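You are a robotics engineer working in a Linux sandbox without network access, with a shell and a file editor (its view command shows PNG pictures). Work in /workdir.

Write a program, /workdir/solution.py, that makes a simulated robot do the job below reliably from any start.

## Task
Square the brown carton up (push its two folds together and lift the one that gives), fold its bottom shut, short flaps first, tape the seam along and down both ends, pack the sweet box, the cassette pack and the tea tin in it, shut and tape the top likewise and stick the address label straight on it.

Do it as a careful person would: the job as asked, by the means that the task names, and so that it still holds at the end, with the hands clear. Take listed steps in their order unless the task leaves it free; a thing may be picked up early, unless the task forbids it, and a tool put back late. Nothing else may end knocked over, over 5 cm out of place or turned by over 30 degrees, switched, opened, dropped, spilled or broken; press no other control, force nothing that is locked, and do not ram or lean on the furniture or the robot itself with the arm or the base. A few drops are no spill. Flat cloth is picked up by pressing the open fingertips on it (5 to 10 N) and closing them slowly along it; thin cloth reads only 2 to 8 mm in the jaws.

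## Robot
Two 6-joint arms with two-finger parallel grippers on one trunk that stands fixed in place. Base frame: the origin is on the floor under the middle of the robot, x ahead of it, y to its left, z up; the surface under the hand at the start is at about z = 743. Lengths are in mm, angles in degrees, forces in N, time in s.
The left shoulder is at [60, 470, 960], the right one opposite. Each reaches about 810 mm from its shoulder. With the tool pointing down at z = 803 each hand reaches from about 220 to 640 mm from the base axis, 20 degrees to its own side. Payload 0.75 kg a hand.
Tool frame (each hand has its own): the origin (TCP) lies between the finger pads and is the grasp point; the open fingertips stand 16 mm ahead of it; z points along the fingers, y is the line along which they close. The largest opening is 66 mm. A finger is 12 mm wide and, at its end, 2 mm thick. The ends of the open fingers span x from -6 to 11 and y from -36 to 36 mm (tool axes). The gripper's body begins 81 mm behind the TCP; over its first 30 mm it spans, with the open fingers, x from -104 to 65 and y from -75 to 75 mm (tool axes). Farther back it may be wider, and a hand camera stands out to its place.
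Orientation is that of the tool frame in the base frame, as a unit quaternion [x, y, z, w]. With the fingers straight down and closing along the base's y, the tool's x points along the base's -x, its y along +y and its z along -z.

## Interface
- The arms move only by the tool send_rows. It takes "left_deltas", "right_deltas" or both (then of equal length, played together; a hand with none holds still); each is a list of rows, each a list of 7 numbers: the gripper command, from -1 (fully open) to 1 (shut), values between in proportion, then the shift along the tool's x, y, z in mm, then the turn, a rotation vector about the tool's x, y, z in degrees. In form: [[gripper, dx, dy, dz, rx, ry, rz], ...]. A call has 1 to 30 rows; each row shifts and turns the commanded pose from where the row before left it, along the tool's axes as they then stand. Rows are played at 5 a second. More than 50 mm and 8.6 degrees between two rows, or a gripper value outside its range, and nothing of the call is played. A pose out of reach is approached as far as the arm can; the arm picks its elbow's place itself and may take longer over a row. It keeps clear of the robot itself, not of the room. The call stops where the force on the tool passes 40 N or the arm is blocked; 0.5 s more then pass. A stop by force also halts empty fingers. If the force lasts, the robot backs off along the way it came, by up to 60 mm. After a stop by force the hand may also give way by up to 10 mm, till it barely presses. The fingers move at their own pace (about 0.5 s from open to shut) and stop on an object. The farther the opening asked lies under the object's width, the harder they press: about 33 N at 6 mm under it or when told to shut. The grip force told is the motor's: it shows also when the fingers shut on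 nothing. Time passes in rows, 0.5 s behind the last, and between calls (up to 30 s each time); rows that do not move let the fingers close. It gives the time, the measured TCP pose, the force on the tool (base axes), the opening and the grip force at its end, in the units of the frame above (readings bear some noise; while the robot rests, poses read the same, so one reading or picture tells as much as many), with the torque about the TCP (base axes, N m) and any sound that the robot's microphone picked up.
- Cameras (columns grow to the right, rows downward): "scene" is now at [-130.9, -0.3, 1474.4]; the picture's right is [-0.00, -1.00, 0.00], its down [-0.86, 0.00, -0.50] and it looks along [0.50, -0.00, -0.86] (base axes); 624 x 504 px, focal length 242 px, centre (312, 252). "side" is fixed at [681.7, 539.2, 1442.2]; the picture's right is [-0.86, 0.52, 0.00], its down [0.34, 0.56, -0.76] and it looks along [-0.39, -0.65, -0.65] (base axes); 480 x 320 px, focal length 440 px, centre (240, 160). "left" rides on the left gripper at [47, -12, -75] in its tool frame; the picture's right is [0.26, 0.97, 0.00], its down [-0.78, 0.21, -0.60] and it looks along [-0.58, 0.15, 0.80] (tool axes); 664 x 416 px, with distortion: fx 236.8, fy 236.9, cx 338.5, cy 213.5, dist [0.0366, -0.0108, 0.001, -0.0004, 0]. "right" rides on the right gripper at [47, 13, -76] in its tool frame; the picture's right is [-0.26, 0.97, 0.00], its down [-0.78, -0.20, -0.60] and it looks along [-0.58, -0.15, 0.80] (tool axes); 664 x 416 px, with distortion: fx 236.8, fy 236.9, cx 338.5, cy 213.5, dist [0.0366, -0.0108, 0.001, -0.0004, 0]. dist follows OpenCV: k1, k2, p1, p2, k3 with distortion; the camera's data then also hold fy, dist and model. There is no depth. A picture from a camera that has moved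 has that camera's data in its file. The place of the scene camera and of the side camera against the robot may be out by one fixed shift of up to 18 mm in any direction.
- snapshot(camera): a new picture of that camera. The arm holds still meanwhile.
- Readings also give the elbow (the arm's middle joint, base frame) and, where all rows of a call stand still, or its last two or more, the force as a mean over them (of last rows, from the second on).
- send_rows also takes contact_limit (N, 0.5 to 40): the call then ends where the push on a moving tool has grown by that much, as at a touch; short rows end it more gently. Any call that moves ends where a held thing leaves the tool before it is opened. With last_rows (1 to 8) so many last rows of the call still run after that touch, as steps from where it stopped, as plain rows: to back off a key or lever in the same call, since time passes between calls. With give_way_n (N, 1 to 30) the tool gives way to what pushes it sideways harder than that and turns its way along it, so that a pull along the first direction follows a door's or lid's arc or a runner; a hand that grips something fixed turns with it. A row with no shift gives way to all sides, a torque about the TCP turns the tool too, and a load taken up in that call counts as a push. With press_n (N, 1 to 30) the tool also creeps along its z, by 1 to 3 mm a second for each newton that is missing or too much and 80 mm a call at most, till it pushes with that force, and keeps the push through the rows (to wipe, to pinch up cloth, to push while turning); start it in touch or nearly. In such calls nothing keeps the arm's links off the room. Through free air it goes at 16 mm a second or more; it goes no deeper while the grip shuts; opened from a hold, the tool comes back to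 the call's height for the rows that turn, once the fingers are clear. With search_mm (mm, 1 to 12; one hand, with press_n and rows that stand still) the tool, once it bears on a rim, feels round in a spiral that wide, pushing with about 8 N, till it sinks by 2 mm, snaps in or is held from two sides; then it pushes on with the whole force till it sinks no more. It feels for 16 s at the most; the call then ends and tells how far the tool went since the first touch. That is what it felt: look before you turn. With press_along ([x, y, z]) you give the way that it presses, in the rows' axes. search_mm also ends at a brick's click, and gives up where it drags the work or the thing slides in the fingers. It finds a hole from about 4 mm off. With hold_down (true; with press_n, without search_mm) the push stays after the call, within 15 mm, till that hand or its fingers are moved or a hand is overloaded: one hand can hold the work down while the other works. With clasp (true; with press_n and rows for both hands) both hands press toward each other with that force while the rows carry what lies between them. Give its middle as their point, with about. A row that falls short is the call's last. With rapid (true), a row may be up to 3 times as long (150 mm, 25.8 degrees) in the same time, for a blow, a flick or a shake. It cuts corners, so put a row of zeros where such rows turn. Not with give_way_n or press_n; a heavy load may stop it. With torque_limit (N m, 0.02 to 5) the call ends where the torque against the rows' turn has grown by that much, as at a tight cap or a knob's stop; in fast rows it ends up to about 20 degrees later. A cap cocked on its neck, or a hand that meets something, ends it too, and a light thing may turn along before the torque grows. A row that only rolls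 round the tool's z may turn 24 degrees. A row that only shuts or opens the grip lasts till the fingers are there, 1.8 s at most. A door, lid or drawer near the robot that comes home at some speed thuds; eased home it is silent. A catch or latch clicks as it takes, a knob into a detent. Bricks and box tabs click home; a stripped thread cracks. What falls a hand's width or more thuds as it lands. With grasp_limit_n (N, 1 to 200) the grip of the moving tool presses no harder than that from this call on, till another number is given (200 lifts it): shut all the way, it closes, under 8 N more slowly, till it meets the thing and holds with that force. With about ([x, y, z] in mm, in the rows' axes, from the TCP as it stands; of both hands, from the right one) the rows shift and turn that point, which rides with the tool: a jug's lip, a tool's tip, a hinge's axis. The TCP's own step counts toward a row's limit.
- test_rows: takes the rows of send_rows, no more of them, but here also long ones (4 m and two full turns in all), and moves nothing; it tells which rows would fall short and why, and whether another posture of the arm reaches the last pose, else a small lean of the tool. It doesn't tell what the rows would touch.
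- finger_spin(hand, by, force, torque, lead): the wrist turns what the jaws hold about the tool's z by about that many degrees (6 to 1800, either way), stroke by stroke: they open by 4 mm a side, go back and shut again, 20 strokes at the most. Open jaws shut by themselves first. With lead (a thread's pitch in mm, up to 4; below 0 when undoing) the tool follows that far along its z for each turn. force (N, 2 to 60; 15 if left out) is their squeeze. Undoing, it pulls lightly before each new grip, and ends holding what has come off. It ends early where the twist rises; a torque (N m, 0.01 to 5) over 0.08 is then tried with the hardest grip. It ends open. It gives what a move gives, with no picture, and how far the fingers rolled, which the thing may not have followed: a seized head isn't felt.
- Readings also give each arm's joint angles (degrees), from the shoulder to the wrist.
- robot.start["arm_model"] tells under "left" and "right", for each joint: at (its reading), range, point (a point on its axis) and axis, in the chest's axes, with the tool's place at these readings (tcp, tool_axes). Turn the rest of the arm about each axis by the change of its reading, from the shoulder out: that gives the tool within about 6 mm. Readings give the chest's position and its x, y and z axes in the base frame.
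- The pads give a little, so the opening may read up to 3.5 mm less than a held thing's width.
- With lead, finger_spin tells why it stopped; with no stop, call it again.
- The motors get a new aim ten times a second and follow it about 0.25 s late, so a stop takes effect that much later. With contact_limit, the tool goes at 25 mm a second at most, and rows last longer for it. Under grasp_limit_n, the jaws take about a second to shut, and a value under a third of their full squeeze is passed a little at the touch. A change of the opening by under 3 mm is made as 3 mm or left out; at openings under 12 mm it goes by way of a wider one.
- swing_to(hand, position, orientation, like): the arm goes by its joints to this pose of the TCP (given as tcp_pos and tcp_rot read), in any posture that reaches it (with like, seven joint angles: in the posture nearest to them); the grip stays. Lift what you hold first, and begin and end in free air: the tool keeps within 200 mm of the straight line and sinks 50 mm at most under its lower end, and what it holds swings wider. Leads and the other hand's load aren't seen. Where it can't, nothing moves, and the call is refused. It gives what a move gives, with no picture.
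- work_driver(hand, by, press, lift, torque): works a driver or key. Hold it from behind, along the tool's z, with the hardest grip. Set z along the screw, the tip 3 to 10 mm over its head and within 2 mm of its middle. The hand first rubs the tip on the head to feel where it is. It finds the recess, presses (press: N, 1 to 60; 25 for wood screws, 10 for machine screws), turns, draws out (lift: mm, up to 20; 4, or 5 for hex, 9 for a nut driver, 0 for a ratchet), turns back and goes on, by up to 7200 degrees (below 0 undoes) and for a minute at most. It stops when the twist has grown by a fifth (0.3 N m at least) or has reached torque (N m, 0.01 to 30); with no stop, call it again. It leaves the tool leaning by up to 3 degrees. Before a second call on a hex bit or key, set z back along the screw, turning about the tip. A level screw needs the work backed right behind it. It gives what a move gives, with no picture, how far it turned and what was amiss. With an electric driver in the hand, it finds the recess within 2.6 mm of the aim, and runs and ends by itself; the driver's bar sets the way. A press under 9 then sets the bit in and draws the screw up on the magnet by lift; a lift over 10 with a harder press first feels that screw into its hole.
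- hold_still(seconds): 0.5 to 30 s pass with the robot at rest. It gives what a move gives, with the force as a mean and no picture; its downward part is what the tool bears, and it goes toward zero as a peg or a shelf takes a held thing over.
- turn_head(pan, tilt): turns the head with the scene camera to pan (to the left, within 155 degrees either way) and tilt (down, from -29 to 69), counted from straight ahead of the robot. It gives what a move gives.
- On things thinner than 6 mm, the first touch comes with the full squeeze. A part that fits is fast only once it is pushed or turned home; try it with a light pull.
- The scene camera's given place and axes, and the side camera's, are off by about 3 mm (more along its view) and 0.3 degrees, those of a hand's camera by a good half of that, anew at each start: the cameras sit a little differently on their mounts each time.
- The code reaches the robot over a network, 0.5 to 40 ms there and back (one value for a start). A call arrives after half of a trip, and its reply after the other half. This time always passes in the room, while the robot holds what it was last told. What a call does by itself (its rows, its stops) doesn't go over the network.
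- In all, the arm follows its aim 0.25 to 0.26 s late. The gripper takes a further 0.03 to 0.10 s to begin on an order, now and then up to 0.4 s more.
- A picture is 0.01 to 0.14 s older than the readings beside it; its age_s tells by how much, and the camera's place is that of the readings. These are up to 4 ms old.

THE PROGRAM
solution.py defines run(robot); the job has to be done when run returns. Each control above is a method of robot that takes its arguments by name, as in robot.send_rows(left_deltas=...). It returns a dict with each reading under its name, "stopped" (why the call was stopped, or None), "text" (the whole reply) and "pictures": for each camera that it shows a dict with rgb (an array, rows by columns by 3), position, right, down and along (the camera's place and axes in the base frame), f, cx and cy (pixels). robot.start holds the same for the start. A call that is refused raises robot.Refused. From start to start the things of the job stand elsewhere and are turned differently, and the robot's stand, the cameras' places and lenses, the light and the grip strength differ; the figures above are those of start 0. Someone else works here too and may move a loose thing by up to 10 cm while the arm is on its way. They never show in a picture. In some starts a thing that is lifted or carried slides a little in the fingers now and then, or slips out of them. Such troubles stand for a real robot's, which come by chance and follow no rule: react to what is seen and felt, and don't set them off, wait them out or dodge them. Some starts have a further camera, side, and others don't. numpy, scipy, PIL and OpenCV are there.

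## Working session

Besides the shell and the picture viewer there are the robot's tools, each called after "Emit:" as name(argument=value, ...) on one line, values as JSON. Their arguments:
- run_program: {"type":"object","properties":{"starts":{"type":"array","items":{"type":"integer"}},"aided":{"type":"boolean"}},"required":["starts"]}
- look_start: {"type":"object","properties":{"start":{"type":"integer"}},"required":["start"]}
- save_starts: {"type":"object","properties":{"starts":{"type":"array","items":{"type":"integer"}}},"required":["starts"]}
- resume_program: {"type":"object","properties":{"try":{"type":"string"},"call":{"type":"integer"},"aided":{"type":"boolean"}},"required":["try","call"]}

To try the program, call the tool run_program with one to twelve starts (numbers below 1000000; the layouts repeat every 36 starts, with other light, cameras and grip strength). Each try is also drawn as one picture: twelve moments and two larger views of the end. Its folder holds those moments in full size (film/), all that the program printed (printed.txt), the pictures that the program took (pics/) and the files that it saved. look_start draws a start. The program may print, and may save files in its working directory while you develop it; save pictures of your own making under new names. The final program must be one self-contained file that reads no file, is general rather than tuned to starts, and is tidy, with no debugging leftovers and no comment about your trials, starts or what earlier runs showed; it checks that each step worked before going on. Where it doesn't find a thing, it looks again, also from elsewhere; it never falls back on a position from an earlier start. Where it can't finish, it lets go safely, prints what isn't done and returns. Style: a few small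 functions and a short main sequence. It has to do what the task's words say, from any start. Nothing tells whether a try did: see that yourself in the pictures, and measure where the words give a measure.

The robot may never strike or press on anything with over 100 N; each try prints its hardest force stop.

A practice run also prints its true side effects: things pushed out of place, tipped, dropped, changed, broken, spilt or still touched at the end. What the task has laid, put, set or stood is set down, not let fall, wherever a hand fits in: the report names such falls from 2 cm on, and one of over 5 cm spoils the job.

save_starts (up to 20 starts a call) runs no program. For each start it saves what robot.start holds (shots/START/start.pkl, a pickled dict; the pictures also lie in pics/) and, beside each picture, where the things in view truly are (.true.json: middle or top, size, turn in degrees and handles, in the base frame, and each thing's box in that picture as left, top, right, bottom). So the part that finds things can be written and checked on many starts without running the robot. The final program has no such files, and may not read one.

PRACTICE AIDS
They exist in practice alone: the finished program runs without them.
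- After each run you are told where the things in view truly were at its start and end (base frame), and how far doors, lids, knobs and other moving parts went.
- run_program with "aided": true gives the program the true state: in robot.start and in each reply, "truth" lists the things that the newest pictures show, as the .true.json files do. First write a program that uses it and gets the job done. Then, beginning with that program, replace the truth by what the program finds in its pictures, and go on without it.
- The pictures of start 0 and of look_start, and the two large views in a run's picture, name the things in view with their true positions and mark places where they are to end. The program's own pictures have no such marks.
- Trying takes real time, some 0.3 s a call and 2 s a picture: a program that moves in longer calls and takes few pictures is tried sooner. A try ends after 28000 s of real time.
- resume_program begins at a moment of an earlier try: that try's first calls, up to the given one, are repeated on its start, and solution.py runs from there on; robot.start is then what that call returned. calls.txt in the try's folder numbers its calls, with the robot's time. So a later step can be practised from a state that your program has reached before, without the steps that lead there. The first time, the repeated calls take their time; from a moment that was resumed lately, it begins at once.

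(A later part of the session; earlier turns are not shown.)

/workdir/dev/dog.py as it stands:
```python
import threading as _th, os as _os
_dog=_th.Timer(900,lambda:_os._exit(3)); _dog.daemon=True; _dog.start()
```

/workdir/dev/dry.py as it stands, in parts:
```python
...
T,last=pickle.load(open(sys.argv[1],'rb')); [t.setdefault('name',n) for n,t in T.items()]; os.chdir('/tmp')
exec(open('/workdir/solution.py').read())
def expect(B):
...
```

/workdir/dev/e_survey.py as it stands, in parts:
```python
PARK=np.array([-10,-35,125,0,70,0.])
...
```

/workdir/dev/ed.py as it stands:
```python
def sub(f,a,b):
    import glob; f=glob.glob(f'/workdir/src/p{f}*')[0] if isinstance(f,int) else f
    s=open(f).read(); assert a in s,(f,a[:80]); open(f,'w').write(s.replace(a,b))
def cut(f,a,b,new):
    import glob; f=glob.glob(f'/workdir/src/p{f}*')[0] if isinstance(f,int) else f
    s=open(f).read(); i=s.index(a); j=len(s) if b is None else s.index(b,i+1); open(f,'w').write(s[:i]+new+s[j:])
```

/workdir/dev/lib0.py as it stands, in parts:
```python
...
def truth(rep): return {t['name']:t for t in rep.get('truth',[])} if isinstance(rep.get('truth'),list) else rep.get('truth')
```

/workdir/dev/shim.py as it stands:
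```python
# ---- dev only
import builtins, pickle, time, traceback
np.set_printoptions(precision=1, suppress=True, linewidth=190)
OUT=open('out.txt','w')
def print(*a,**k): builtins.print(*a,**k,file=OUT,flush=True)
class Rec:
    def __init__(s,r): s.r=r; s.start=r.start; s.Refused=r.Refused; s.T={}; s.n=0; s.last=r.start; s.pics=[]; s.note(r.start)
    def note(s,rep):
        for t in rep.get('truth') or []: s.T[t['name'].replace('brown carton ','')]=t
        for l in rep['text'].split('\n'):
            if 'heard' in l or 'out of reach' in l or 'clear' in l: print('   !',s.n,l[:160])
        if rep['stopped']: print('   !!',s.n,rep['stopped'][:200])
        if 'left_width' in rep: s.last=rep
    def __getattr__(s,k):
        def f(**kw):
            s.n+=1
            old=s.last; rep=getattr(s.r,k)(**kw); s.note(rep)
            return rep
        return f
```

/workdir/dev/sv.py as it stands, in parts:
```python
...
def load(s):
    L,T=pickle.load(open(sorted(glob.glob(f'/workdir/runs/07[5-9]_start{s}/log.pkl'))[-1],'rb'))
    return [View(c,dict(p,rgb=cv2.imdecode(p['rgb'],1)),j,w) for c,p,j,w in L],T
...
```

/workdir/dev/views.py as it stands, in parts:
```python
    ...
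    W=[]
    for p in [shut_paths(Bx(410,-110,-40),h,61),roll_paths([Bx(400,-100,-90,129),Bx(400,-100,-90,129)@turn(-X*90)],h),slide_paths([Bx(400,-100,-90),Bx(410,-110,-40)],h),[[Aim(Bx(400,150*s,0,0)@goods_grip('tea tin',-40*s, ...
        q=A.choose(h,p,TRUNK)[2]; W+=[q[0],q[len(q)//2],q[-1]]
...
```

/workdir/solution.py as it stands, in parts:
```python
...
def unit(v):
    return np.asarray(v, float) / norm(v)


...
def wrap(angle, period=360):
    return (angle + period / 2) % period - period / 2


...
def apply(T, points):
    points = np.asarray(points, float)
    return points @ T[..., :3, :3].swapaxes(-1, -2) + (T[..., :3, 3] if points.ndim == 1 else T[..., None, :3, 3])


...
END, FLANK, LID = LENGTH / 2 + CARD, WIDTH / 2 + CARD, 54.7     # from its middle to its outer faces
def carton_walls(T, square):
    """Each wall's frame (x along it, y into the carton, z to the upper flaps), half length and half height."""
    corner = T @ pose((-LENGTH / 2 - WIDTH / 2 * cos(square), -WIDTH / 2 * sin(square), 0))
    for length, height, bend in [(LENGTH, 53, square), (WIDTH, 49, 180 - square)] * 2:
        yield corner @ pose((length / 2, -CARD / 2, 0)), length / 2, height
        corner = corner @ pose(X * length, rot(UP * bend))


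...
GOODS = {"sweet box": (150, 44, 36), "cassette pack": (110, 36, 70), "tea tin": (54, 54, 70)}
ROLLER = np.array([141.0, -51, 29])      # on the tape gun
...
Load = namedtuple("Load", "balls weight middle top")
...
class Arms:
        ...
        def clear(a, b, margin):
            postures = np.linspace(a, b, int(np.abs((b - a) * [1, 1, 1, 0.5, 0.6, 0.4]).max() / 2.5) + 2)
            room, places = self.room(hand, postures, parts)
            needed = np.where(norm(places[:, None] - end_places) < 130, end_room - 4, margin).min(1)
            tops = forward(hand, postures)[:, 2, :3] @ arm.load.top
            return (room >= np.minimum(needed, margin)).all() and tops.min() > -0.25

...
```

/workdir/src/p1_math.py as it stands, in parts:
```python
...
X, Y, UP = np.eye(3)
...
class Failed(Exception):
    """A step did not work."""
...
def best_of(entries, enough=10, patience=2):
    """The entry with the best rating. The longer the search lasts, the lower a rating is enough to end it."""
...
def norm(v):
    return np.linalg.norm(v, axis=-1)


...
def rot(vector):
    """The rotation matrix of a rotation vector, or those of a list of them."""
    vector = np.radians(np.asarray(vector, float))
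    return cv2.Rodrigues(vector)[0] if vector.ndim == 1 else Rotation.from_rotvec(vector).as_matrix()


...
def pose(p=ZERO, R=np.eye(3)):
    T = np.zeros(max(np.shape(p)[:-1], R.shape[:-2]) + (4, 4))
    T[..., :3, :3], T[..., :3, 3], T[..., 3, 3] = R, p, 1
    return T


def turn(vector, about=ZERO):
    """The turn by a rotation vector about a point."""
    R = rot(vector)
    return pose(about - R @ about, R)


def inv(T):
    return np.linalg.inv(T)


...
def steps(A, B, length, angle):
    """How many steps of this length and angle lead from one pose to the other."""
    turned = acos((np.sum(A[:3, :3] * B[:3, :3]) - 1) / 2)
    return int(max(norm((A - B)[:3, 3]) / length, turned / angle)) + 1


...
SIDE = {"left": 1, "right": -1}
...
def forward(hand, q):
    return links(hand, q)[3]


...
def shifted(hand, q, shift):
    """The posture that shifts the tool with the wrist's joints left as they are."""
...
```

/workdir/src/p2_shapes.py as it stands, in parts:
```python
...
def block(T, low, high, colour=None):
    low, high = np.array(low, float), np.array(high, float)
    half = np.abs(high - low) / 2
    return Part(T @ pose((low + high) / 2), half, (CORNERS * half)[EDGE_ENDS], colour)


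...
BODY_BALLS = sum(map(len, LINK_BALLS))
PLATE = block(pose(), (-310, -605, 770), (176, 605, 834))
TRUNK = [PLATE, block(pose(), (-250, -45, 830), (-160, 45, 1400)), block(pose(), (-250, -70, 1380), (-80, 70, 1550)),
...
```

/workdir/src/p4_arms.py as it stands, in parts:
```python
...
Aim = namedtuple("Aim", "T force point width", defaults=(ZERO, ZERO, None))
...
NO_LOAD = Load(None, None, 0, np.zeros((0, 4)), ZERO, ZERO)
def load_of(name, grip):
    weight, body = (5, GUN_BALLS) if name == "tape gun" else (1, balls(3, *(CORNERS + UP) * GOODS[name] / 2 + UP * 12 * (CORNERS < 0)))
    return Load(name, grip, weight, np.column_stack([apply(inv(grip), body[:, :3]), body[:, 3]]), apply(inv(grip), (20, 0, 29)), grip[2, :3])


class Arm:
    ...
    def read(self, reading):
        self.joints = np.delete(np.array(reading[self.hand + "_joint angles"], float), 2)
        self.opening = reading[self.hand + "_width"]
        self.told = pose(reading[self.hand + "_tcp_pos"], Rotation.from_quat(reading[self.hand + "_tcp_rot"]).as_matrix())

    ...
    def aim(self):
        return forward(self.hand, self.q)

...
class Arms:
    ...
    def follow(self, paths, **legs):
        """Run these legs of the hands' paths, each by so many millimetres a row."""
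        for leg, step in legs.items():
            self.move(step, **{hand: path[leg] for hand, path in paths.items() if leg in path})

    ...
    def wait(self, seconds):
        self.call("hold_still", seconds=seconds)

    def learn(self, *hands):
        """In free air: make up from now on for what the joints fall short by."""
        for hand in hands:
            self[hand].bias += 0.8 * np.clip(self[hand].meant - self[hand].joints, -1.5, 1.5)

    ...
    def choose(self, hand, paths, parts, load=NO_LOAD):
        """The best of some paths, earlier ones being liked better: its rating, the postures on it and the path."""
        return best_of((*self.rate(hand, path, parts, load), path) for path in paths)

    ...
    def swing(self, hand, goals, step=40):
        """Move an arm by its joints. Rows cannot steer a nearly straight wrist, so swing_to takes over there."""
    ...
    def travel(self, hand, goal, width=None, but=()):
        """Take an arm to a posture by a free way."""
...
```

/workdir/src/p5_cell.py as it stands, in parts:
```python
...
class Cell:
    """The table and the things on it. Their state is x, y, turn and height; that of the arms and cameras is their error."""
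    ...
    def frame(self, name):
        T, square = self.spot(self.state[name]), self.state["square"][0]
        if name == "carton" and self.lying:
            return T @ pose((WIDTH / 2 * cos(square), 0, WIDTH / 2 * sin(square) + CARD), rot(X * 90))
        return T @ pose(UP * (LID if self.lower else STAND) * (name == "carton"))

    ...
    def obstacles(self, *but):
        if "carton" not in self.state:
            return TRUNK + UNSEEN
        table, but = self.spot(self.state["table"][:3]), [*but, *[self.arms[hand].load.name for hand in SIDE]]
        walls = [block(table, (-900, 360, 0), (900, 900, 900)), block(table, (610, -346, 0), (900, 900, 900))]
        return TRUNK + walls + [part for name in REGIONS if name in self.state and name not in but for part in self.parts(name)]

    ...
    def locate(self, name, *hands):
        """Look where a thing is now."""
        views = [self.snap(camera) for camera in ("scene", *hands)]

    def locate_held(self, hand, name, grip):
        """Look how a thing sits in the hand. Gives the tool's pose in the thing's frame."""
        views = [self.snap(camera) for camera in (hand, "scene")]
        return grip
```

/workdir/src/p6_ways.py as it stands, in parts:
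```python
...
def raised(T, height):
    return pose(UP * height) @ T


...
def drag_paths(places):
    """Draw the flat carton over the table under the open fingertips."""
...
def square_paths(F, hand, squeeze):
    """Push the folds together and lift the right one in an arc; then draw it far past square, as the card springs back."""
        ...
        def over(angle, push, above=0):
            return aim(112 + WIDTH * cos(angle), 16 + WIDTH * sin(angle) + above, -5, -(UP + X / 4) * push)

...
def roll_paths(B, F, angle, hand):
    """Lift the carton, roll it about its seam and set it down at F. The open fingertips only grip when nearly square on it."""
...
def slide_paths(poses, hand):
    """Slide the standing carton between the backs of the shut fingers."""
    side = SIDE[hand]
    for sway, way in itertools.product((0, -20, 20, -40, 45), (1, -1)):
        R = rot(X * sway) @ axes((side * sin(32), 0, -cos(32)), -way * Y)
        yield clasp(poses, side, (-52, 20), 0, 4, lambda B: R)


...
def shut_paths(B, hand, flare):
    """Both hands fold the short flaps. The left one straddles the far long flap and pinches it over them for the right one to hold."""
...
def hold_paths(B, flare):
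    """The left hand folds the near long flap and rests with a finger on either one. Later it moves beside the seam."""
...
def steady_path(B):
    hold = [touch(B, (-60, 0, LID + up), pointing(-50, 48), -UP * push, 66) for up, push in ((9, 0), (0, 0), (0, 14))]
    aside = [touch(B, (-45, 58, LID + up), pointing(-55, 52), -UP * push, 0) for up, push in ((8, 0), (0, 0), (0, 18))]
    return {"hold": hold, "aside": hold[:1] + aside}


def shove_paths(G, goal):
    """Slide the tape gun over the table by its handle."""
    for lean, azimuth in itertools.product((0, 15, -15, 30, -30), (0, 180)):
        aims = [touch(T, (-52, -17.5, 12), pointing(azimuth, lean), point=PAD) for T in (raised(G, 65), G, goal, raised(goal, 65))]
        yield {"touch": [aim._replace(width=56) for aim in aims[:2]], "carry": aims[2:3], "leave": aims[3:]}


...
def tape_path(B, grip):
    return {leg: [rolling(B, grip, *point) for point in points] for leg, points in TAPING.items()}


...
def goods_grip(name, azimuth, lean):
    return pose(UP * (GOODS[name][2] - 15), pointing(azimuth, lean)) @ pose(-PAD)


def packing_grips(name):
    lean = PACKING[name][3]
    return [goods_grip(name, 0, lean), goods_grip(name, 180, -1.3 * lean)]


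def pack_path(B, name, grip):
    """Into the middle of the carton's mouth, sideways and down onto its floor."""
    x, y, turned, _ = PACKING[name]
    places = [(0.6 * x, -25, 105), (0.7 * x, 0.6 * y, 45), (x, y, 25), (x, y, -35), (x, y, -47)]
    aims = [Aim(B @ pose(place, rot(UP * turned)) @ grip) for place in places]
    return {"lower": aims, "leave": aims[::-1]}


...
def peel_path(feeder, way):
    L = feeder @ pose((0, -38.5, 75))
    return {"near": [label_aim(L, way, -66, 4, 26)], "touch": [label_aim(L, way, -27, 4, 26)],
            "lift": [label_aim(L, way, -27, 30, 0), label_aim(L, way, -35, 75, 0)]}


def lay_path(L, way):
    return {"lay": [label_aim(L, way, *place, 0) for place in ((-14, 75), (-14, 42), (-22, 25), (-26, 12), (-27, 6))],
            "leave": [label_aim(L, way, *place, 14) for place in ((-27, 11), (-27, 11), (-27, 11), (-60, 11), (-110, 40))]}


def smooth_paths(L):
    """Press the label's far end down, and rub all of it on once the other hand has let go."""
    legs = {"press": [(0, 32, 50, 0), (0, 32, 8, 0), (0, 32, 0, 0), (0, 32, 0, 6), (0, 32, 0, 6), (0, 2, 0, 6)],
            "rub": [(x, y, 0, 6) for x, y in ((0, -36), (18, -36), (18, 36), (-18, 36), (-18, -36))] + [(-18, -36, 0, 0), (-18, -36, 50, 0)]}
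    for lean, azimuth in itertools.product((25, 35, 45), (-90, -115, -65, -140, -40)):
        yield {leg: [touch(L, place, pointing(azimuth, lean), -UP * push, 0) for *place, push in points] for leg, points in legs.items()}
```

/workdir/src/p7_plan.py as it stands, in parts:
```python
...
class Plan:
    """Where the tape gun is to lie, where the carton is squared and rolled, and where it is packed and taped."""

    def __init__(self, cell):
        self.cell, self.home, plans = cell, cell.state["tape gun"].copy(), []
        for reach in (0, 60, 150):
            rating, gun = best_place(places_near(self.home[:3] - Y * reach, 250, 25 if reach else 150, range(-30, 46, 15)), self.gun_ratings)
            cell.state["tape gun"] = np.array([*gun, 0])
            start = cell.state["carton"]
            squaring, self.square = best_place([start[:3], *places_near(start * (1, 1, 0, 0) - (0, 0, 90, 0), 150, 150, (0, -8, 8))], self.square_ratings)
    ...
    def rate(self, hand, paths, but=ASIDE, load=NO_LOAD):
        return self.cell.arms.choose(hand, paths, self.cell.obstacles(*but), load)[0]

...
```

```bash
cd /workdir && cat > src/p8_steps.py <<'EOF'
# ---------------------------------------------------------------- the steps of the job

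SHELF = [(70, -85), (70, 75), (-50, 0)]      # the goods wait on the robot's plate, where both arms reach


def moved(paths, shift):
    return {hand: {leg: [aim._replace(T=shift @ aim.T) for aim in aims] for leg, aims in path.items()} for hand, path in paths.items()}


def both(paths):
    """The same kind of path for either hand."""
    return {hand: lambda T, hand=hand: paths(T, hand) for hand in SIDE}


class Job:
    def __init__(self, robot):
        self.cell = Cell(robot)
        self.arms, self.state = self.cell.arms, self.cell.state

    def reach(self, hand, paths, but, above=0):
        """Choose a path and take the hand to its start, or so high above it."""
        rating, postures, path = self.arms.choose(hand, paths, self.cell.obstacles("table", *but), self.arms[hand].load)
        if rating < -6:
            raise Failed(f"the {hand} hand does not get at the {but[0]}")
        self.arms.travel(hand, shifted(hand, postures[0], UP * above), next(iter(path.values()))[0].width)
        return path

    def approach(self, name, above=0, **ways):
        """Take the hands to a thing and look at it from there. Each way gives a hand's paths for a pose of the thing."""
        for _ in range(3):
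            before = self.cell.frame(name)
            paths = {hand: self.reach(hand, way(before), [name], above) for hand, way in ways.items()}
            self.cell.locate(name, *ways)
            if steps(before, self.cell.frame(name), 12, 5) == 1:
                return moved(paths, self.cell.frame(name) @ inv(before))
        raise Failed(f"the {name} is not where it was seen")

    def expect(self, name, place, length=15, angle=6):
        """Check that a thing has come to lie where it was taken."""
        self.state[name] = np.array((*place, 0)[:4], float)
        self.cell.locate(name, *SIDE)
        return steps(self.cell.spot(place), self.cell.spot(self.state[name]), length, angle) == 1

    def rise(self, hand, height=80, step=20):
        self.arms.swing(hand, [shifted(hand, self.arms[hand].q, UP * height * share) for share in (0.4, 1)], step)

    def sink(self, hand, T):
        posture = self.arms[hand].posture(T)
        self.arms.swing(hand, [shifted(hand, posture, UP * height) for height in (65, 30, 0)], 12)

    def park(self, *hands):
        for hand in hands:
            self.arms.travel(hand, PARK)

    def feel(self, hand):
        """Check that a hand still holds its load, and look how."""
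        arm = self.arms[hand]
        name, grip = arm.load[:2]
        if arm.opening < arm.width + 2:
            arm.load = NO_LOAD
            raise Failed(f"the {name} is not in the hand")
        arm.load = load_of(name, self.cell.locate_held(hand, name, grip))
        return arm.load.grip

    def pick(self, hand, name, grips):
        width = GOODS[name][1] if name in GOODS else 0
        path = self.approach(name, 70, **{hand: lambda T: pick_paths(name, T, grips)})[hand]
        self.sink(hand, path["at"][0].T)
        self.arms.grip(hand, max(width - 7, 0))
        self.arms[hand].load = load_of(name, upright(name, inv(self.cell.frame(name)) @ path["at"][0].T, grips))
        self.rise(hand, 100, 15)
        return self.feel(hand)

    def put(self, hand, place):
        """Set down what a hand holds."""
        arm = self.arms[hand]
        name, grip = arm.load[:2]

        def resting(grip):
            return self.cell.spot(place) @ (pose(grip[:3, 3], GUN_GRIP[:3, :3]) if name == "tape gun" else grip)

        self.reach(hand, [{"at": [Aim(resting(grip))]}], [name], 65)
        self.sink(hand, raised(resting(self.feel(hand)), -1))
        self.arms.grip(hand, jaws_for(name))
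        arm.load, self.state[name] = NO_LOAD, np.array((*place, 0)[:4], float)
        self.rise(hand)
        self.cell.locate(name, hand)

    def shelving(self, name, spot):
        """The best way to take one of the goods to a spot on the plate: its rating, the hand, the grip and the place."""
        cell, arms = self.cell, self.arms

        def rated(lean, hand, azimuth):
            grip, parts = goods_grip(name, azimuth, lean), cell.obstacles("table", name)
            places = [(*spot, turned, PLATE_TOP - self.state["table"][3]) for turned in (0, 180, 30, -30, 150, 210)]
            putting, place = best_of((arms.rate(hand, {"at": [Aim(cell.spot(place) @ grip, width=66)]}, parts)[0], place) for place in places)
            return min(putting, arms.choose(hand, pick_paths(name, cell.frame(name), [grip]), parts)[0]), name, hand, grip, place

        return best_of(itertools.starmap(rated, itertools.product((0, 20, -20, 35, -35), SIDE, (0, 180))), 6)

    def shelve(self, spot):
        """Move whichever of the goods is easiest to get at from the table to the plate."""
        waiting = [name for name in GOODS if self.state[name][3] < 20]
        if not any(norm(self.state[name][:2] - spot) < 40 for name in GOODS):
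            _, name, hand, grip, place = max((self.shelving(name, spot) for name in waiting), key=first)
            self.park(*set(SIDE) - {hand})
            self.pick(hand, name, [grip])
            self.put(hand, place)

    def shove_gun(self, place):
        self.cell.locate("tape gun", "right")
        if steps(self.cell.frame("tape gun"), self.cell.spot(place), 18, 9) > 1:
            paths = self.approach("tape gun", right=lambda G: shove_paths(G, self.cell.spot(place)))
            self.arms.follow(paths, touch=10)
            self.arms.grip("right", 0)
            self.arms.follow(paths, carry=12)
            self.arms.grip("right", 56)
            self.arms.follow(paths, leave=15)
            if not self.expect("tape gun", place, 18, 9):
                raise Failed("the tape gun is not in place")

    def drag(self, place):
        """Draw the flat carton to where it can be squared."""
        for _ in range(4):
            if steps(self.floor(), self.cell.spot(place), 10, 4) == 1:
                return
            paths = self.approach("carton", right=lambda _: drag_paths([self.floor(), self.cell.spot(place)]))
            self.arms.follow(paths, touch=10, carry=8, leave=15)
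            self.expect("carton", place)

    def floor(self):
        return self.cell.spot(self.state["carton"])

    def square(self):
        arms, state = self.arms, self.state
        for squeeze in (18, 25, 32):
            paths = self.approach("carton", **both(lambda _, hand: square_paths(self.floor(), hand, squeeze)))
            arms.follow(paths, touch=8, pop=8, start=10)
            self.mark('start')
            arms.follow(paths, lift=12, press=4, leave=20, over=10)
            arms.wait(8)
            arms.follow(paths, back=10)
            state["square"][0] = 89
            self.cell.locate("carton", *SIDE)
            if state["square"][0] > 75:
                return
        raise Failed("the carton does not open")

    def roll(self, angle, place):
        """Stand the carton up by a quarter turn, or turn it over."""
        paths = self.approach("carton", **both(lambda B, hand: roll_paths(B, self.cell.spot(place), angle, hand)))
        self.arms.follow(paths, touch=12, carry=22, leave=12)
        self.cell.lying, self.cell.lower, self.state["flaps"] = False, 90 * (angle == -180), np.zeros(4)
        self.expect("carton", place)

    def slide(self, place):
        for _ in range(3):
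            goal = self.cell.spot(place)
            paths = self.approach("carton", **both(lambda B, hand: slide_paths([B, goal @ inv(self.floor()) @ B], hand)))
            self.arms.follow(paths, touch=12, carry=20, leave=12)
            if self.expect("carton", place):
                return
        raise Failed("the carton does not follow the hands")

    def flare(self):
        paths = self.approach("carton", **both(flare_paths))
        self.arms.follow(paths, fold=12)
        self.arms.wait(2)
        self.arms.follow(paths, leave=15)
        self.state["flaps"][::2] = -60
        self.cell.locate("carton", *SIDE)

    def shut(self):
        """Fold the upper flaps, the short ones first, and leave the left hand resting on them."""
        arms, flaps = self.arms, self.state["flaps"]
        near, far = -flaps[::2]
        arms.follow(self.approach("carton", **both(lambda B, hand: shut_paths(B, hand, far))), short=10, pinch=10, hand_over=10)
        self.state["flaps"][1:] = 88
        arms.follow(self.approach("carton", left=lambda B: hold_paths(B, near)), fold=12, hold=12)
        self.state["flaps"][:] = 88
        self.rise("right")

    def tape(self):
        """Run the gun up one end, along the seam and down the other end."""
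        arms, rest = self.arms, self.state["tape gun"].copy()
        grip = self.pick("right", "tape gun", [GUN_GRIP])
        self.approach("carton", right=lambda B: [tape_path(B, grip)])
        B = self.cell.frame("carton")
        paths = {"right": tape_path(B, self.feel("right")), "left": steady_path(B)}
        arms.follow(paths, near=10)
        arms.learn("right")
        arms.follow(paths, up=5, aside=12, along=7, down=4, cut=8)
        self.put("right", rest)
        self.rise("left")

    def pack(self, name):
        arms = self.arms
        self.park("left")
        B, parts = self.cell.frame("carton"), self.cell.obstacles("table", "carton")
        grip = self.pick("right", name, [best_of((arms.rate("right", pack_path(B, name, grip), parts)[0], grip) for grip in packing_grips(name))[1]])
        self.approach("carton", right=lambda B: [pack_path(B, name, grip)])
        paths = {"right": pack_path(self.cell.frame("carton"), name, self.feel("right"))}
        arms.follow(paths, lower=12)
        arms.grip("right", GOODS[name][1] + 8)
        arms["right"].load = NO_LOAD
        del self.state[name]
        arms.follow(paths, leave=20)

    def label(self):
        arms, cell = self.arms, self.cell

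        def rated(side, turned, way):
            L = pose((0, 36 * side, LID), rot(UP * turned))
            parts, B = cell.obstacles("table", "carton"), cell.frame("carton")
            return min(arms.rate("left", peel_path(cell.frame("feeder"), way), cell.obstacles("table", "feeder"))[0],
                       arms.rate("left", lay_path(B @ L, way), parts)[0], arms.choose("right", smooth_paths(B @ L), parts)[0]), L, way

        _, L, way = best_of(itertools.starmap(rated, itertools.product((-1, 1), (-90, 90), (1, -1))))
        paths = self.approach("feeder", left=lambda F: [peel_path(F, way)])
        arms.follow(paths, near=6, touch=6)
        arms.grip("left", 0)
        arms.follow(paths, lift=6)
        paths = self.approach("carton", left=lambda B: [lay_path(B @ L, way)])
        arms.follow(paths, lay=7)
        paths["right"] = self.reach("right", smooth_paths(cell.frame("carton") @ L), ["carton"])
        arms.follow(paths, press=8, leave=6, rub=8)

    def let_go(self):
        """Get the hands clear, and put back what they hold."""
        for hand in SIDE:
            self.rise(hand)
        for hand in SIDE:
            if self.arms[hand].load.name:
                self.put(hand, self.state[self.arms[hand].load.name])
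        self.park(*SIDE)
EOF
python3 - <<'EOF'
exec(open('dev/ed.py').read())
sub(2,'PLATE = block(pose(), (-310, -605, 770), (176, 605, 834))','PLATE_TOP = 834\nPLATE = block(pose(), (-310, -605, 770), (176, 605, PLATE_TOP))')
sub(6,'def packing_grips','''def jaws_for(name):
    return min(GOODS[name][1] + 22, 66) if name in GOODS else 56


def likenesses(name):
    """The turns that leave a thing as it is."""
    return [turn(UP * angle) for angle in range(0, 360, {"tea tin": 30, "tape gun": 360}.get(name, 180))]


def pick_paths(name, T, grips):
    return ({"at": [Aim(T @ same @ grip, width=jaws_for(name))]} for grip in grips for same in likenesses(name))


def packing_grips''')
sub(6,'''def pick_paths(name, T, grips):
    return ({"at": [Aim(T @ same @ grip, width=jaws_for(name))]} for grip in grips for same in likenesses(name))''','''def pick_paths(name, T, grip):
    alike = range(0, 360, {"tea tin": 30, "tape gun": 360}.get(name, 180))
    return ({"at": [Aim(T @ turn(UP * angle) @ grip, width=jaws_for(name))]} for angle in alike)''')
cut(6,'def likenesses','def pick_paths','')
sub(8,'def pick(self, hand, name, grips)','def pick(self, hand, name, grip)')
sub(8,'pick_paths(name, T, grips)','pick_paths(name, T, grip)')
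sub(8,'upright(name, inv(self.cell.frame(name)) @ path["at"][0].T, grips)','grip')
sub(8,'cell.frame(name), [grip])','cell.frame(name), grip)')
sub(8,'self.pick(hand, name, [grip])','self.pick(hand, name, grip)')
sub(8,'[GUN_GRIP])','GUN_GRIP)')
sub(8,'[best_of((arms.rate("right", pack_path(B, name, grip), parts)[0], grip) for grip in packing_grips(name))[1]])','best_of((arms.rate("right", pack_path(B, name, grip), parts)[0], grip) for grip in packing_grips(name))[1])')
EOF
cat > src/p9_main.py <<'EOF'
# ---------------------------------------------------------------- the job


def sequence(job):
    """The steps in their order: what each is for, and how it is done."""
    yield "finding the things", job.cell.survey
    plan = Plan(job.cell)
    for spot in SHELF:
        yield "making room", job.shelve, spot
    yield "making room", job.shove_gun, plan.gun
    yield "making room", job.drag, plan.square
    yield "squaring the carton", job.square
    yield "standing it up", job.roll, -90, plan.square
    yield "shutting its bottom", job.slide, plan.tape
    yield "shutting its bottom", job.shut
    yield "taping its bottom", job.tape
    yield "turning it over", job.slide, plan.square
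    yield "turning it over", job.roll, -180, plan.square
    yield "packing it", job.slide, plan.tape
    yield "packing it", job.flare
    for name in GOODS:
        yield f"packing the {name}", job.pack, name
    yield "shutting its top", job.shut
    yield "taping its top", job.tape
    yield "putting the tape gun back", job.shove_gun, plan.home
    yield "labelling it", job.label
    yield "taking the hands away", job.park, *SIDE
EOF
python3 - <<'EOF'
import pickle
L,T=pickle.load(open('/workdir/runs/075_start11/log.pkl','rb'))
for k,t in T.items(): print(k,{a:b for a,b in t.items() if a not in('name','box')})
EOF
```

```text
brown carton {'centre': [380.0, 9.0, 745.0], 'size': [220.0, 106.0, 4.0], 'yaw': -91.0, 'tilt': 0, 'foot_top_z': [743.0, 746.0]}
sweet box {'centre': [442.0, 231.0, 761.0], 'size': [150.0, 44.0, 36.0], 'yaw': -141.0, 'tilt': 0, 'foot_top_z': [743.0, 779.0]}
inside {'top': [333.0, 9.0, 821.0], 'size': [208.0, 138.0], 'yaw': -91.0}
cassette pack {'centre': [306.0, 297.0, 778.0], 'size': [110.0, 36.0, 70.0], 'yaw': -71.0, 'tilt': 0, 'foot_top_z': [743.0, 813.0]}
tea tin {'centre': [585.0, 190.0, 778.0], 'size': [54.0, 54.0, 70.0], 'yaw': 13.0, 'tilt': 0, 'foot_top_z': [743.0, 813.0]}
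address label {'centre': [552.0, 307.0, 818.0], 'size': [60.0, 90.0, 0.0], 'yaw': -89.0, 'tilt': 0, 'foot_top_z': [817.0, 819.0]}
front bottom flap {'centre': [289.0, 10.0, 745.0], 'handles': [[260.0, 46.0, 745.0]], 'moves': 'turns', 'axis': [0.01, 1.0, 0.0], 'pivot': [327.0, 9.0, 745.0], 'now': 0.0, 'shut_open': [90.0, 0.0]}
label feeder {'centre': [590.0, 308.0, 780.0], 'size': [120.0, 118.0, 75.0], 'yaw': -89.0, 'tilt': 0, 'foot_top_z': [743.0, 818.0]}
left bottom flap {'centre': [293.0, 45.0, 751.0], 'handles': [[263.0, 21.0, 752.0]], 'moves': 'turns', 'axis': [-0.01, -1.0, 0.03], 'pivot': [331.0, 44.0, 751.0], 'now': 0.0, 'shut_open': [90.0, 0.0]}
back bottom flap {'centre': [287.0, -140.0, 754.0], 'handles': [[257.0, -175.0, 754.0]], 'moves': 'turns', 'axis': [-0.01, -1.0, 0.0], 'pivot': [325.0, -141.0, 754.0], 'now': 0.0, 'shut_open': [90.0, 0.0]}
left wall {'centre': [381.0, 44.0, 751.0], 'moves': 'turns', 'axis': [-1.0, 0.01, 0.0], 'pivot': [380.0, -31.0, 752.0], 'now': 2.0, 'shut_open': [90.0, 0.0]}
back wall {'centre': [378.0, -141.0, 754.0], 'moves': 'turns', 'axis': [-1.0, 0.01, 0.0], 'pivot': [377.0, -251.0, 752.0], 'now': 178.0, 'shut_open': [90.0, 0.0]}
left top flap {'centre': [468.0, 43.0, 751.0], 'handles': [[498.0, 42.0, 751.0]], 'moves': 'turns', 'axis': [0.01, 1.0, -0.03], 'pivot': [430.0, 43.0, 751.0], 'now': 0.0, 'shut_open': [90.0, 0.0]}
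front top flap {'centre': [472.0, 8.0, 745.0], 'handles': [[501.0, 7.0, 745.0]], 'moves': 'turns', 'axis': [-0.01, -1.0, 0.0], 'pivot': [433.0, 8.0, 745.0], 'now': 0.0, 'shut_open': [90.0, 0.0]}
back top flap {'centre': [470.0, -142.0, 754.0], 'handles': [[499.0, -143.0, 754.0]], 'moves': 'turns', 'axis': [0.01, 1.0, 0.0], 'pivot': [431.0, -142.0, 754.0], 'now': 0.0, 'shut_open': [90.0, 0.0]}
red tape gun {'centre': [490.0, -345.0, 772.0], 'size': [307.0, 125.0, 58.0], 'yaw': 27.0, 'tilt': 0, 'foot_top_z': [743.0, 801.0], 'handles': [[415.0, -403.0, 772.0]]}
right wall {'centre': [378.0, -177.0, 747.0], 'moves': 'turns', 'axis': [-1.0, 0.01, 0.0], 'pivot': [379.0, -101.0, 746.0], 'now': 2.0, 'shut_open': [90.0, 0.0]}
right top flap {'centre': [465.0, -177.0, 747.0], 'handles': [[495.0, -178.0, 747.0]], 'moves': 'turns', 'axis': [-0.01, -1.0, 0.03], 'pivot': [427.0, -177.0, 747.0], 'now': -0.0, 'shut_open': [90.0, 0.0]}
right bottom flap {'centre': [290.0, -175.0, 747.0], 'handles': [[261.0, -151.0, 746.0]], 'moves': 'turns', 'axis': [0.01, 1.0, -0.03], 'pivot': [329.0, -176.0, 747.0], 'now': -0.0, 'shut_open': [90.0, 0.0]}
leaflet {'centre': [788.0, -38.0, 876.0], 'size': [420.0, 193.0, 265.0], 'yaw': -85.0, 'tilt': 0, 'foot_top_z': [743.0, 1008.0]}
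```

```bash
cd /workdir && cat > dev/dry2.py <<'EOF'
# dry2.py layouts... : the whole job on a perfect fake robot
exec(open('/workdir/dev/sv.py').read())
import traceback,os
class Fake:
    Refused=KeyError
    def __init__(s,n): s.start=pickle.load(open(f'/workdir/shots/{n}/start.pkl','rb')); s.t=0; s.n=0; s.p=0
    def __getattr__(s,k):
        def g(**kw):
            r=dict(text='',stopped=None); s.n+=1; s.t+=.5+.2*max(len(kw.get(h+'_deltas',[])) for h in SIDE)
            for h in SIDE:
                for row in kw.get(h+'_deltas',[]): assert norm(row[1:4])<=50 and norm(row[4:])<=8.6,row
                a=J.arms[h]; P=forward(h,a.meant); r.update({h+'_joint angles':np.insert(a.meant,2,0),h+'_width':a.width,h+'_tcp_pos':P[:3,3],h+'_tcp_rot':Rotation.from_matrix(P[:3,:3]).as_quat()})
            return r
        return g
def survey(C):
    for h in SIDE: C.arms.travel(h,PARK,66)
    S=pickle.load(open(f'/workdir/dev/st/L{s}.pkl','rb')); S.pop('size',0); C.state.update(S)
def feel(J,h):
    a=J.arms[h]; R.p+=2
    if a.load.name=='tape gun': a.load=load_of('tape gun',GUN_HELD)
    return a.load.grip
def locate(C,n,*h,**k): R.p+=1+len(h)
Cell.survey=survey; Cell.locate=locate; Job.feel=feel; Job.mark=lambda *a:0; Job.check=lambda *a:0
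_P=Plan
def Plan(C):
    p=f'/tmp/plan{s}.pkl'
    if os.environ.get('FRESH') or not os.path.exists(p): P=_P(C); P.cell=None; pickle.dump(P.__dict__,open(p,'wb'))
    P=_P.__new__(_P); P.__dict__=pickle.load(open(p,'rb')); P.cell=C; return P
_r=Job.reach
def reach(J,h,paths,but,above=0):
    paths=list(paths); k=J.arms.choose(h,paths,J.cell.obstacles('table',*but),J.arms[h].load)[0]
    if k<0: notes.append(f'{step.__name__}/{h[0]}:{k:.0f}')
    return _r(J,h,paths,but,above)
Job.reach=reach
for s in map(int,sys.argv[1:]):
    R=Fake(s); J=Job(R); t0=time.time(); notes=[]
    try:
        for i,(what,step,*a) in enumerate(sequence(J)): step(*a)
        print(s,'ok',*notes,R.n,R.p,round(R.t),round(time.time()-t0),flush=True)
    except Failed as e: print(s,'FAIL',i,step.__name__,e,*notes,[fr.name+str(fr.lineno) for fr in traceback.extract_tb(e.__traceback__) if 'p8' in fr.filename],flush=True)
EOF
cat > dall <<'EOF'
#!/bin/bash
export OMP_NUM_THREADS=1; cd /workdir; (timeout 560 python3 dev/dry2.py $(seq 0 9) $(seq 11 17) > /tmp/a.txt 2>&1 &  timeout 560 python3 dev/dry2.py $(seq 18 35) > /tmp/b.txt 2>&1; wait); cat /tmp/a.txt /tmp/b.txt | tr -d "'" | cut -c1-190
EOF
chmod +x dall; OMP_NUM_THREADS=1 timeout 300 python3 dev/dry2.py 11 1 2 19
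```

```text
11 ok 237 132 676 6
1 FAIL 21 label the left hand does not get at the feeder label/l:-24 ['label219', 'approach32', 'reach24']
2 ok 234 132 673 6
19 ok 243 137 641 6
```

```bash
cd /workdir && cat > dev/truth.py <<'EOF'
TN={'tape gun':'red tape gun','feeder':'label feeder','carton':'brown carton'}
def f(a,d=0): return '('+' '.join(f'{x+0:.{d}f}'.replace('-0','0') if abs(x)<.5 and not d else f'{x:.{d}f}' for x in np.ravel(a))+')'
def true_state(C,T,n):
    S=C.state
    if n!='carton':
        t=T.get(TN.get(n,n))
        if t is None: return {}
        a=S[n][2]+wrap(t['yaw']-S[n][2],180 if n in GOODS else 360)*(n!='tea tin')
        return {n:np.array([*t['centre'][:2],a,(t['foot_top_z'][0]-S['table'][3])*(t['foot_top_z'][0]>800)])}
    from scipy.optimize import least_squares
    o={}; sq=next((180-T[k]['now'] if k=='back wall' else T[k]['now'] for k in('left wall','right wall','back wall') if k in T),S['square'][0])
    e,W=('top',('back','right','front','left')) if C.lower else ('bottom',('front','right','back','left'))
    o['square']=np.array([180-sq if C.lower else sq]); o['flaps']=np.array([T.get(f'{k} {e} flap',{'now':a})['now'] for k,a in zip(W,S['flaps'])],float)
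    keep=S['carton'],S['square']; S['square']=o['square']
    def res(p):
        S['carton']=np.array([*p,0]); r=[(p-keep[0][:3])*.003]
        for k,(w,l,h) in zip(W,carton_walls(C.frame('carton'),S['square'][0])):
            t=T.get('brown carton' if k=='front' else k+' wall')
            if t: r.append((w[:3,3]-t['centre'])[:2])
            for ee in('top','bottom'):
                t=T.get(f'{k} {ee} flap')
                if t: r.append((apply(w,UP*h*(1 if ee==e else -1))-t['pivot'])[:2]); r.append([20*np.dot(np.cross(w[:3,0],t['axis']),UP)])
        return np.concatenate(r)
    s=least_squares(res,keep[0][:3]); S['carton'],S['square']=keep; o['carton']=np.array([*s.x,0])
    if abs(s.fun).max()>5: print('   truth misfit',f(abs(s.fun).max()))
    return o
def true_grip(C,T,h,n,g):
    t=T.get(TN.get(n,n))
    if t is None: return g
    tool=C.arms[h].tool
    if n!='tape gun':
        G=inv(g); G[:3,3]+=apply(inv(tool),t['centre'])-apply(G,UP*GOODS[n][2]/2); return inv(G)
    c,k=apply(inv(tool),[t['centre'],t['handles'][0]]); x=unit((c-k)*[1,0,1]); G=np.column_stack([x,-Y,np.cross(x,-Y)])
    y=np.degrees(np.arcsin(-(c-k)[1]/94.6))-10.7; return inv(pose(c,G@rot(UP*y))@pose(-UP*29))
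EOF
cat > dev/harness.py <<'EOF'
import base64,copy
STAMP=[0]; LOG=[]; VIEWS=[]
def fresh(n0): return {k:t for k,t in R.T.items() if t['n']>n0}
def cstate(C): return dict(state=copy.deepcopy(C.state),**{k:copy.deepcopy(v) for k,v in C.__dict__.items() if k not in('state','arms','robot')})
_snap=Cell.snap
def snap(C,c):
    v=_snap(C,c); VIEWS.append((c,dict(v.picture,rgb=cv2.imencode('.jpg',v.rgb,[1,96,cv2.IMWRITE_JPEG_SAMPLING_FACTOR,0x111111])[1]),v.joints,v.widths)); return v
Cell.snap=snap
def loads(C): return {h:(C.arms[h].load.name,C.arms[h].load.grip) for h in SIDE}
def keep(**k): LOG.append(0); pickle.dump(dict(k,views=VIEWS[:],step=STAMP[0],call=R.n,loads=loads(J.cell)),open(f'obs{len(LOG):03d}.pkl','wb')); VIEWS.clear()
_loc,_held,_sur=Cell.locate,Cell.locate_held,Cell.survey
def survey(C):
    _sur(C); keep(kind='survey',T=R.T,after=cstate(C))
    E={n:[(C.state[k]-v)[:3] for k,v in true_state(C,R.T,n).items() if k==n] for n in THINGS}
    print(' dz',f(C.state['table'][3]-R.T['sweet box']['foot_top_z'][0],1),*[n[:4]+f(e) for n,e in E.items() if np.abs(e).max(initial=0)>3.5])
def locate(C,n,*h,**k):
    n0=R.n; VIEWS.clear(); before=cstate(C); trouble=None; out=None
    try: out=_loc(C,n,*h,**k)
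    except Failed as e: trouble=e
    T=fresh(n0); ts=true_state(C,T,n) if T else {}; keep(kind='locate',name=n,kw=k,before=before,after=cstate(C),T=T,true=ts)
    E={k:C.state[k]-v for k,v in ts.items()}; bad=any(abs(e).max()>(15 if k=='flaps' else 5) for k,e in E.items())
    if VERB or bad or trouble: print(f'  o{len(LOG)}',n[:5],*[f(v[:3] if k==n else v) for k,v in ts.items()],*(['err',*map(f,E.values())] if bad else []),trouble or '')
    if TRUTH>1 or TRUTH and (bad or trouble): C.state.update(ts)
    elif trouble: raise trouble
    return out
def held(C,h,n,g):
    n0=R.n; VIEWS.clear(); before=cstate(C); G=_held(C,h,n,g); T=fresh(n0); t=true_grip(C,T,h,n,G); keep(kind='held',name=n,hand=h,grip=g,got=G,before=before,T=T,true=t)
    p=ROLLER if n=='tape gun' else UP*20; e=apply(inv(G),p)-apply(inv(t),p)
    if norm(e)>6: print(f'  o{len(LOG)} held',n[:5],'err',f(e),T.get(TN.get(n,n),{}).get('tilt'))
    return t if TRUTH>1 and n=='tape gun' or TRUTH and norm(e)>10 else G
Cell.locate,Cell.locate_held,Cell.survey=locate,held,survey
def mark(J,*tag):
    print('  mark',*tag,R.n,*[f(R.last[h+'_wrist_force'])+f((J.arms[h].tool-J.arms[h].aim)[:3,3]) for h in SIDE],R.T.get('left wall',{}).get('now'))
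Job.mark=mark
_Plan=Plan
def Plan(C):
    global PLAN
    if CK: PLAN=_Plan.__new__(_Plan); PLAN.__dict__.update(CK['plan'],cell=C)
    else: PLAN=_Plan(C); print(' plan',*[f'g{a:.0f}{f(g)} s{b:.0f}{f(q)} t{c:.0f}{f(t)}' for a,g,b,q,c,t in PLAN.log[-1:]])
    return PLAN
_seq=sequence
def sequence(job):
    global J
    J=job; C=job.cell
    if CK:
        C.state.update(CK['cell'].pop('state')); C.__dict__.update(CK['cell']); job.__dict__.update(CK['job'])
        for h in SIDE:
            a=job.arms[h]; a.__dict__.update(CK[h]); a.load=Load(*a.load)
    for i,step in enumerate(_seq(job)):
        if CK and i<CK['i']: continue
        if i>=STOP: return
        STAMP[0]=i; print(f'{i}:{step[1].__name__}@{R.n+(CK["n"] if CK else 0)}',end=' ')
        if i: pickle.dump(dict(i=i,n=R.n+(CK['n'] if CK else 0),cell=cstate(C),job={k:v for k,v in job.__dict__.items() if k not in('cell','arms','state')},plan={k:v for k,v in PLAN.__dict__.items() if k!='cell'},**{h:{k:tuple(v) if k=='load' else v for k,v in job.arms[h].__dict__.items() if k!='state'} for h in SIDE}),open(f'ck{i}.pkl','wb'))
        yield step
_run=globals().get('run')
def run(robot):
    global R
    R=Rec(robot); t0=time.process_time()
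    try:
        if _run: _run(R)
        else:
            for what,step,*a in sequence(Job(R)): step(*a)
    except Failed as e: print('FAILED',e,[fr.name for fr in traceback.extract_tb(e.__traceback__)][1:])
    except Exception: print(traceback.format_exc()[-500:])
    print('cpu',round(time.process_time()-t0),'t',R.last.get('t'))
EOF
python3 - <<'EOF'
exec(open('dev/ed.py').read())
sub('dev/shim.py',"'')]=t","'')]=dict(t,n=s.n)")
sub('dev/shim.py',"print('   !',s.n,l[:160])","print(f'[{s.n}',l.replace('heard: ','')[:100],end='] ')")
EOF
cat > mk <<'EOF'
#!/usr/bin/env python3
# mk [TRUTH=2 VERB=1 STOP=99 DOG=3600 CK=runs/x/ck5.pkl X=extra.py]
import sys,glob,base64,pickle,subprocess
o=dict(TRUTH=0,VERB=0,STOP=99,DOG=4000,CK='',X=''); o.update(a.split('=') for a in sys.argv[1:])
R=lambda f:open('/workdir/'+f).read()
src='\n\n'.join(open(f).read() for f in sorted(glob.glob('/workdir/src/p*.py')))
src+='\n'+R('dev/dog.py').replace('900',str(o['DOG']))+R('dev/shim.py')+R('dev/truth.py')+R('dev/harness.py')
src+=f"\nTRUTH,VERB,STOP={o['TRUTH']},{o['VERB']},{o['STOP']}\nCK=None\n"
if o['CK']:
    b=open(o['CK'],'rb').read(); src+=f"CK=pickle.loads(base64.b64decode({base64.b64encode(b)}))\n"; print('resume at call',pickle.loads(b)['n'])
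if o['X']: src+=R(o['X'])
open('/workdir/solution.py','w').write(src); compile(src,'s','exec'); subprocess.run('date')
EOF
chmod +x mk; ./mk TRUTH=2 VERB=1 STOP=7
```

```text
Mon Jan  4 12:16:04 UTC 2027
```

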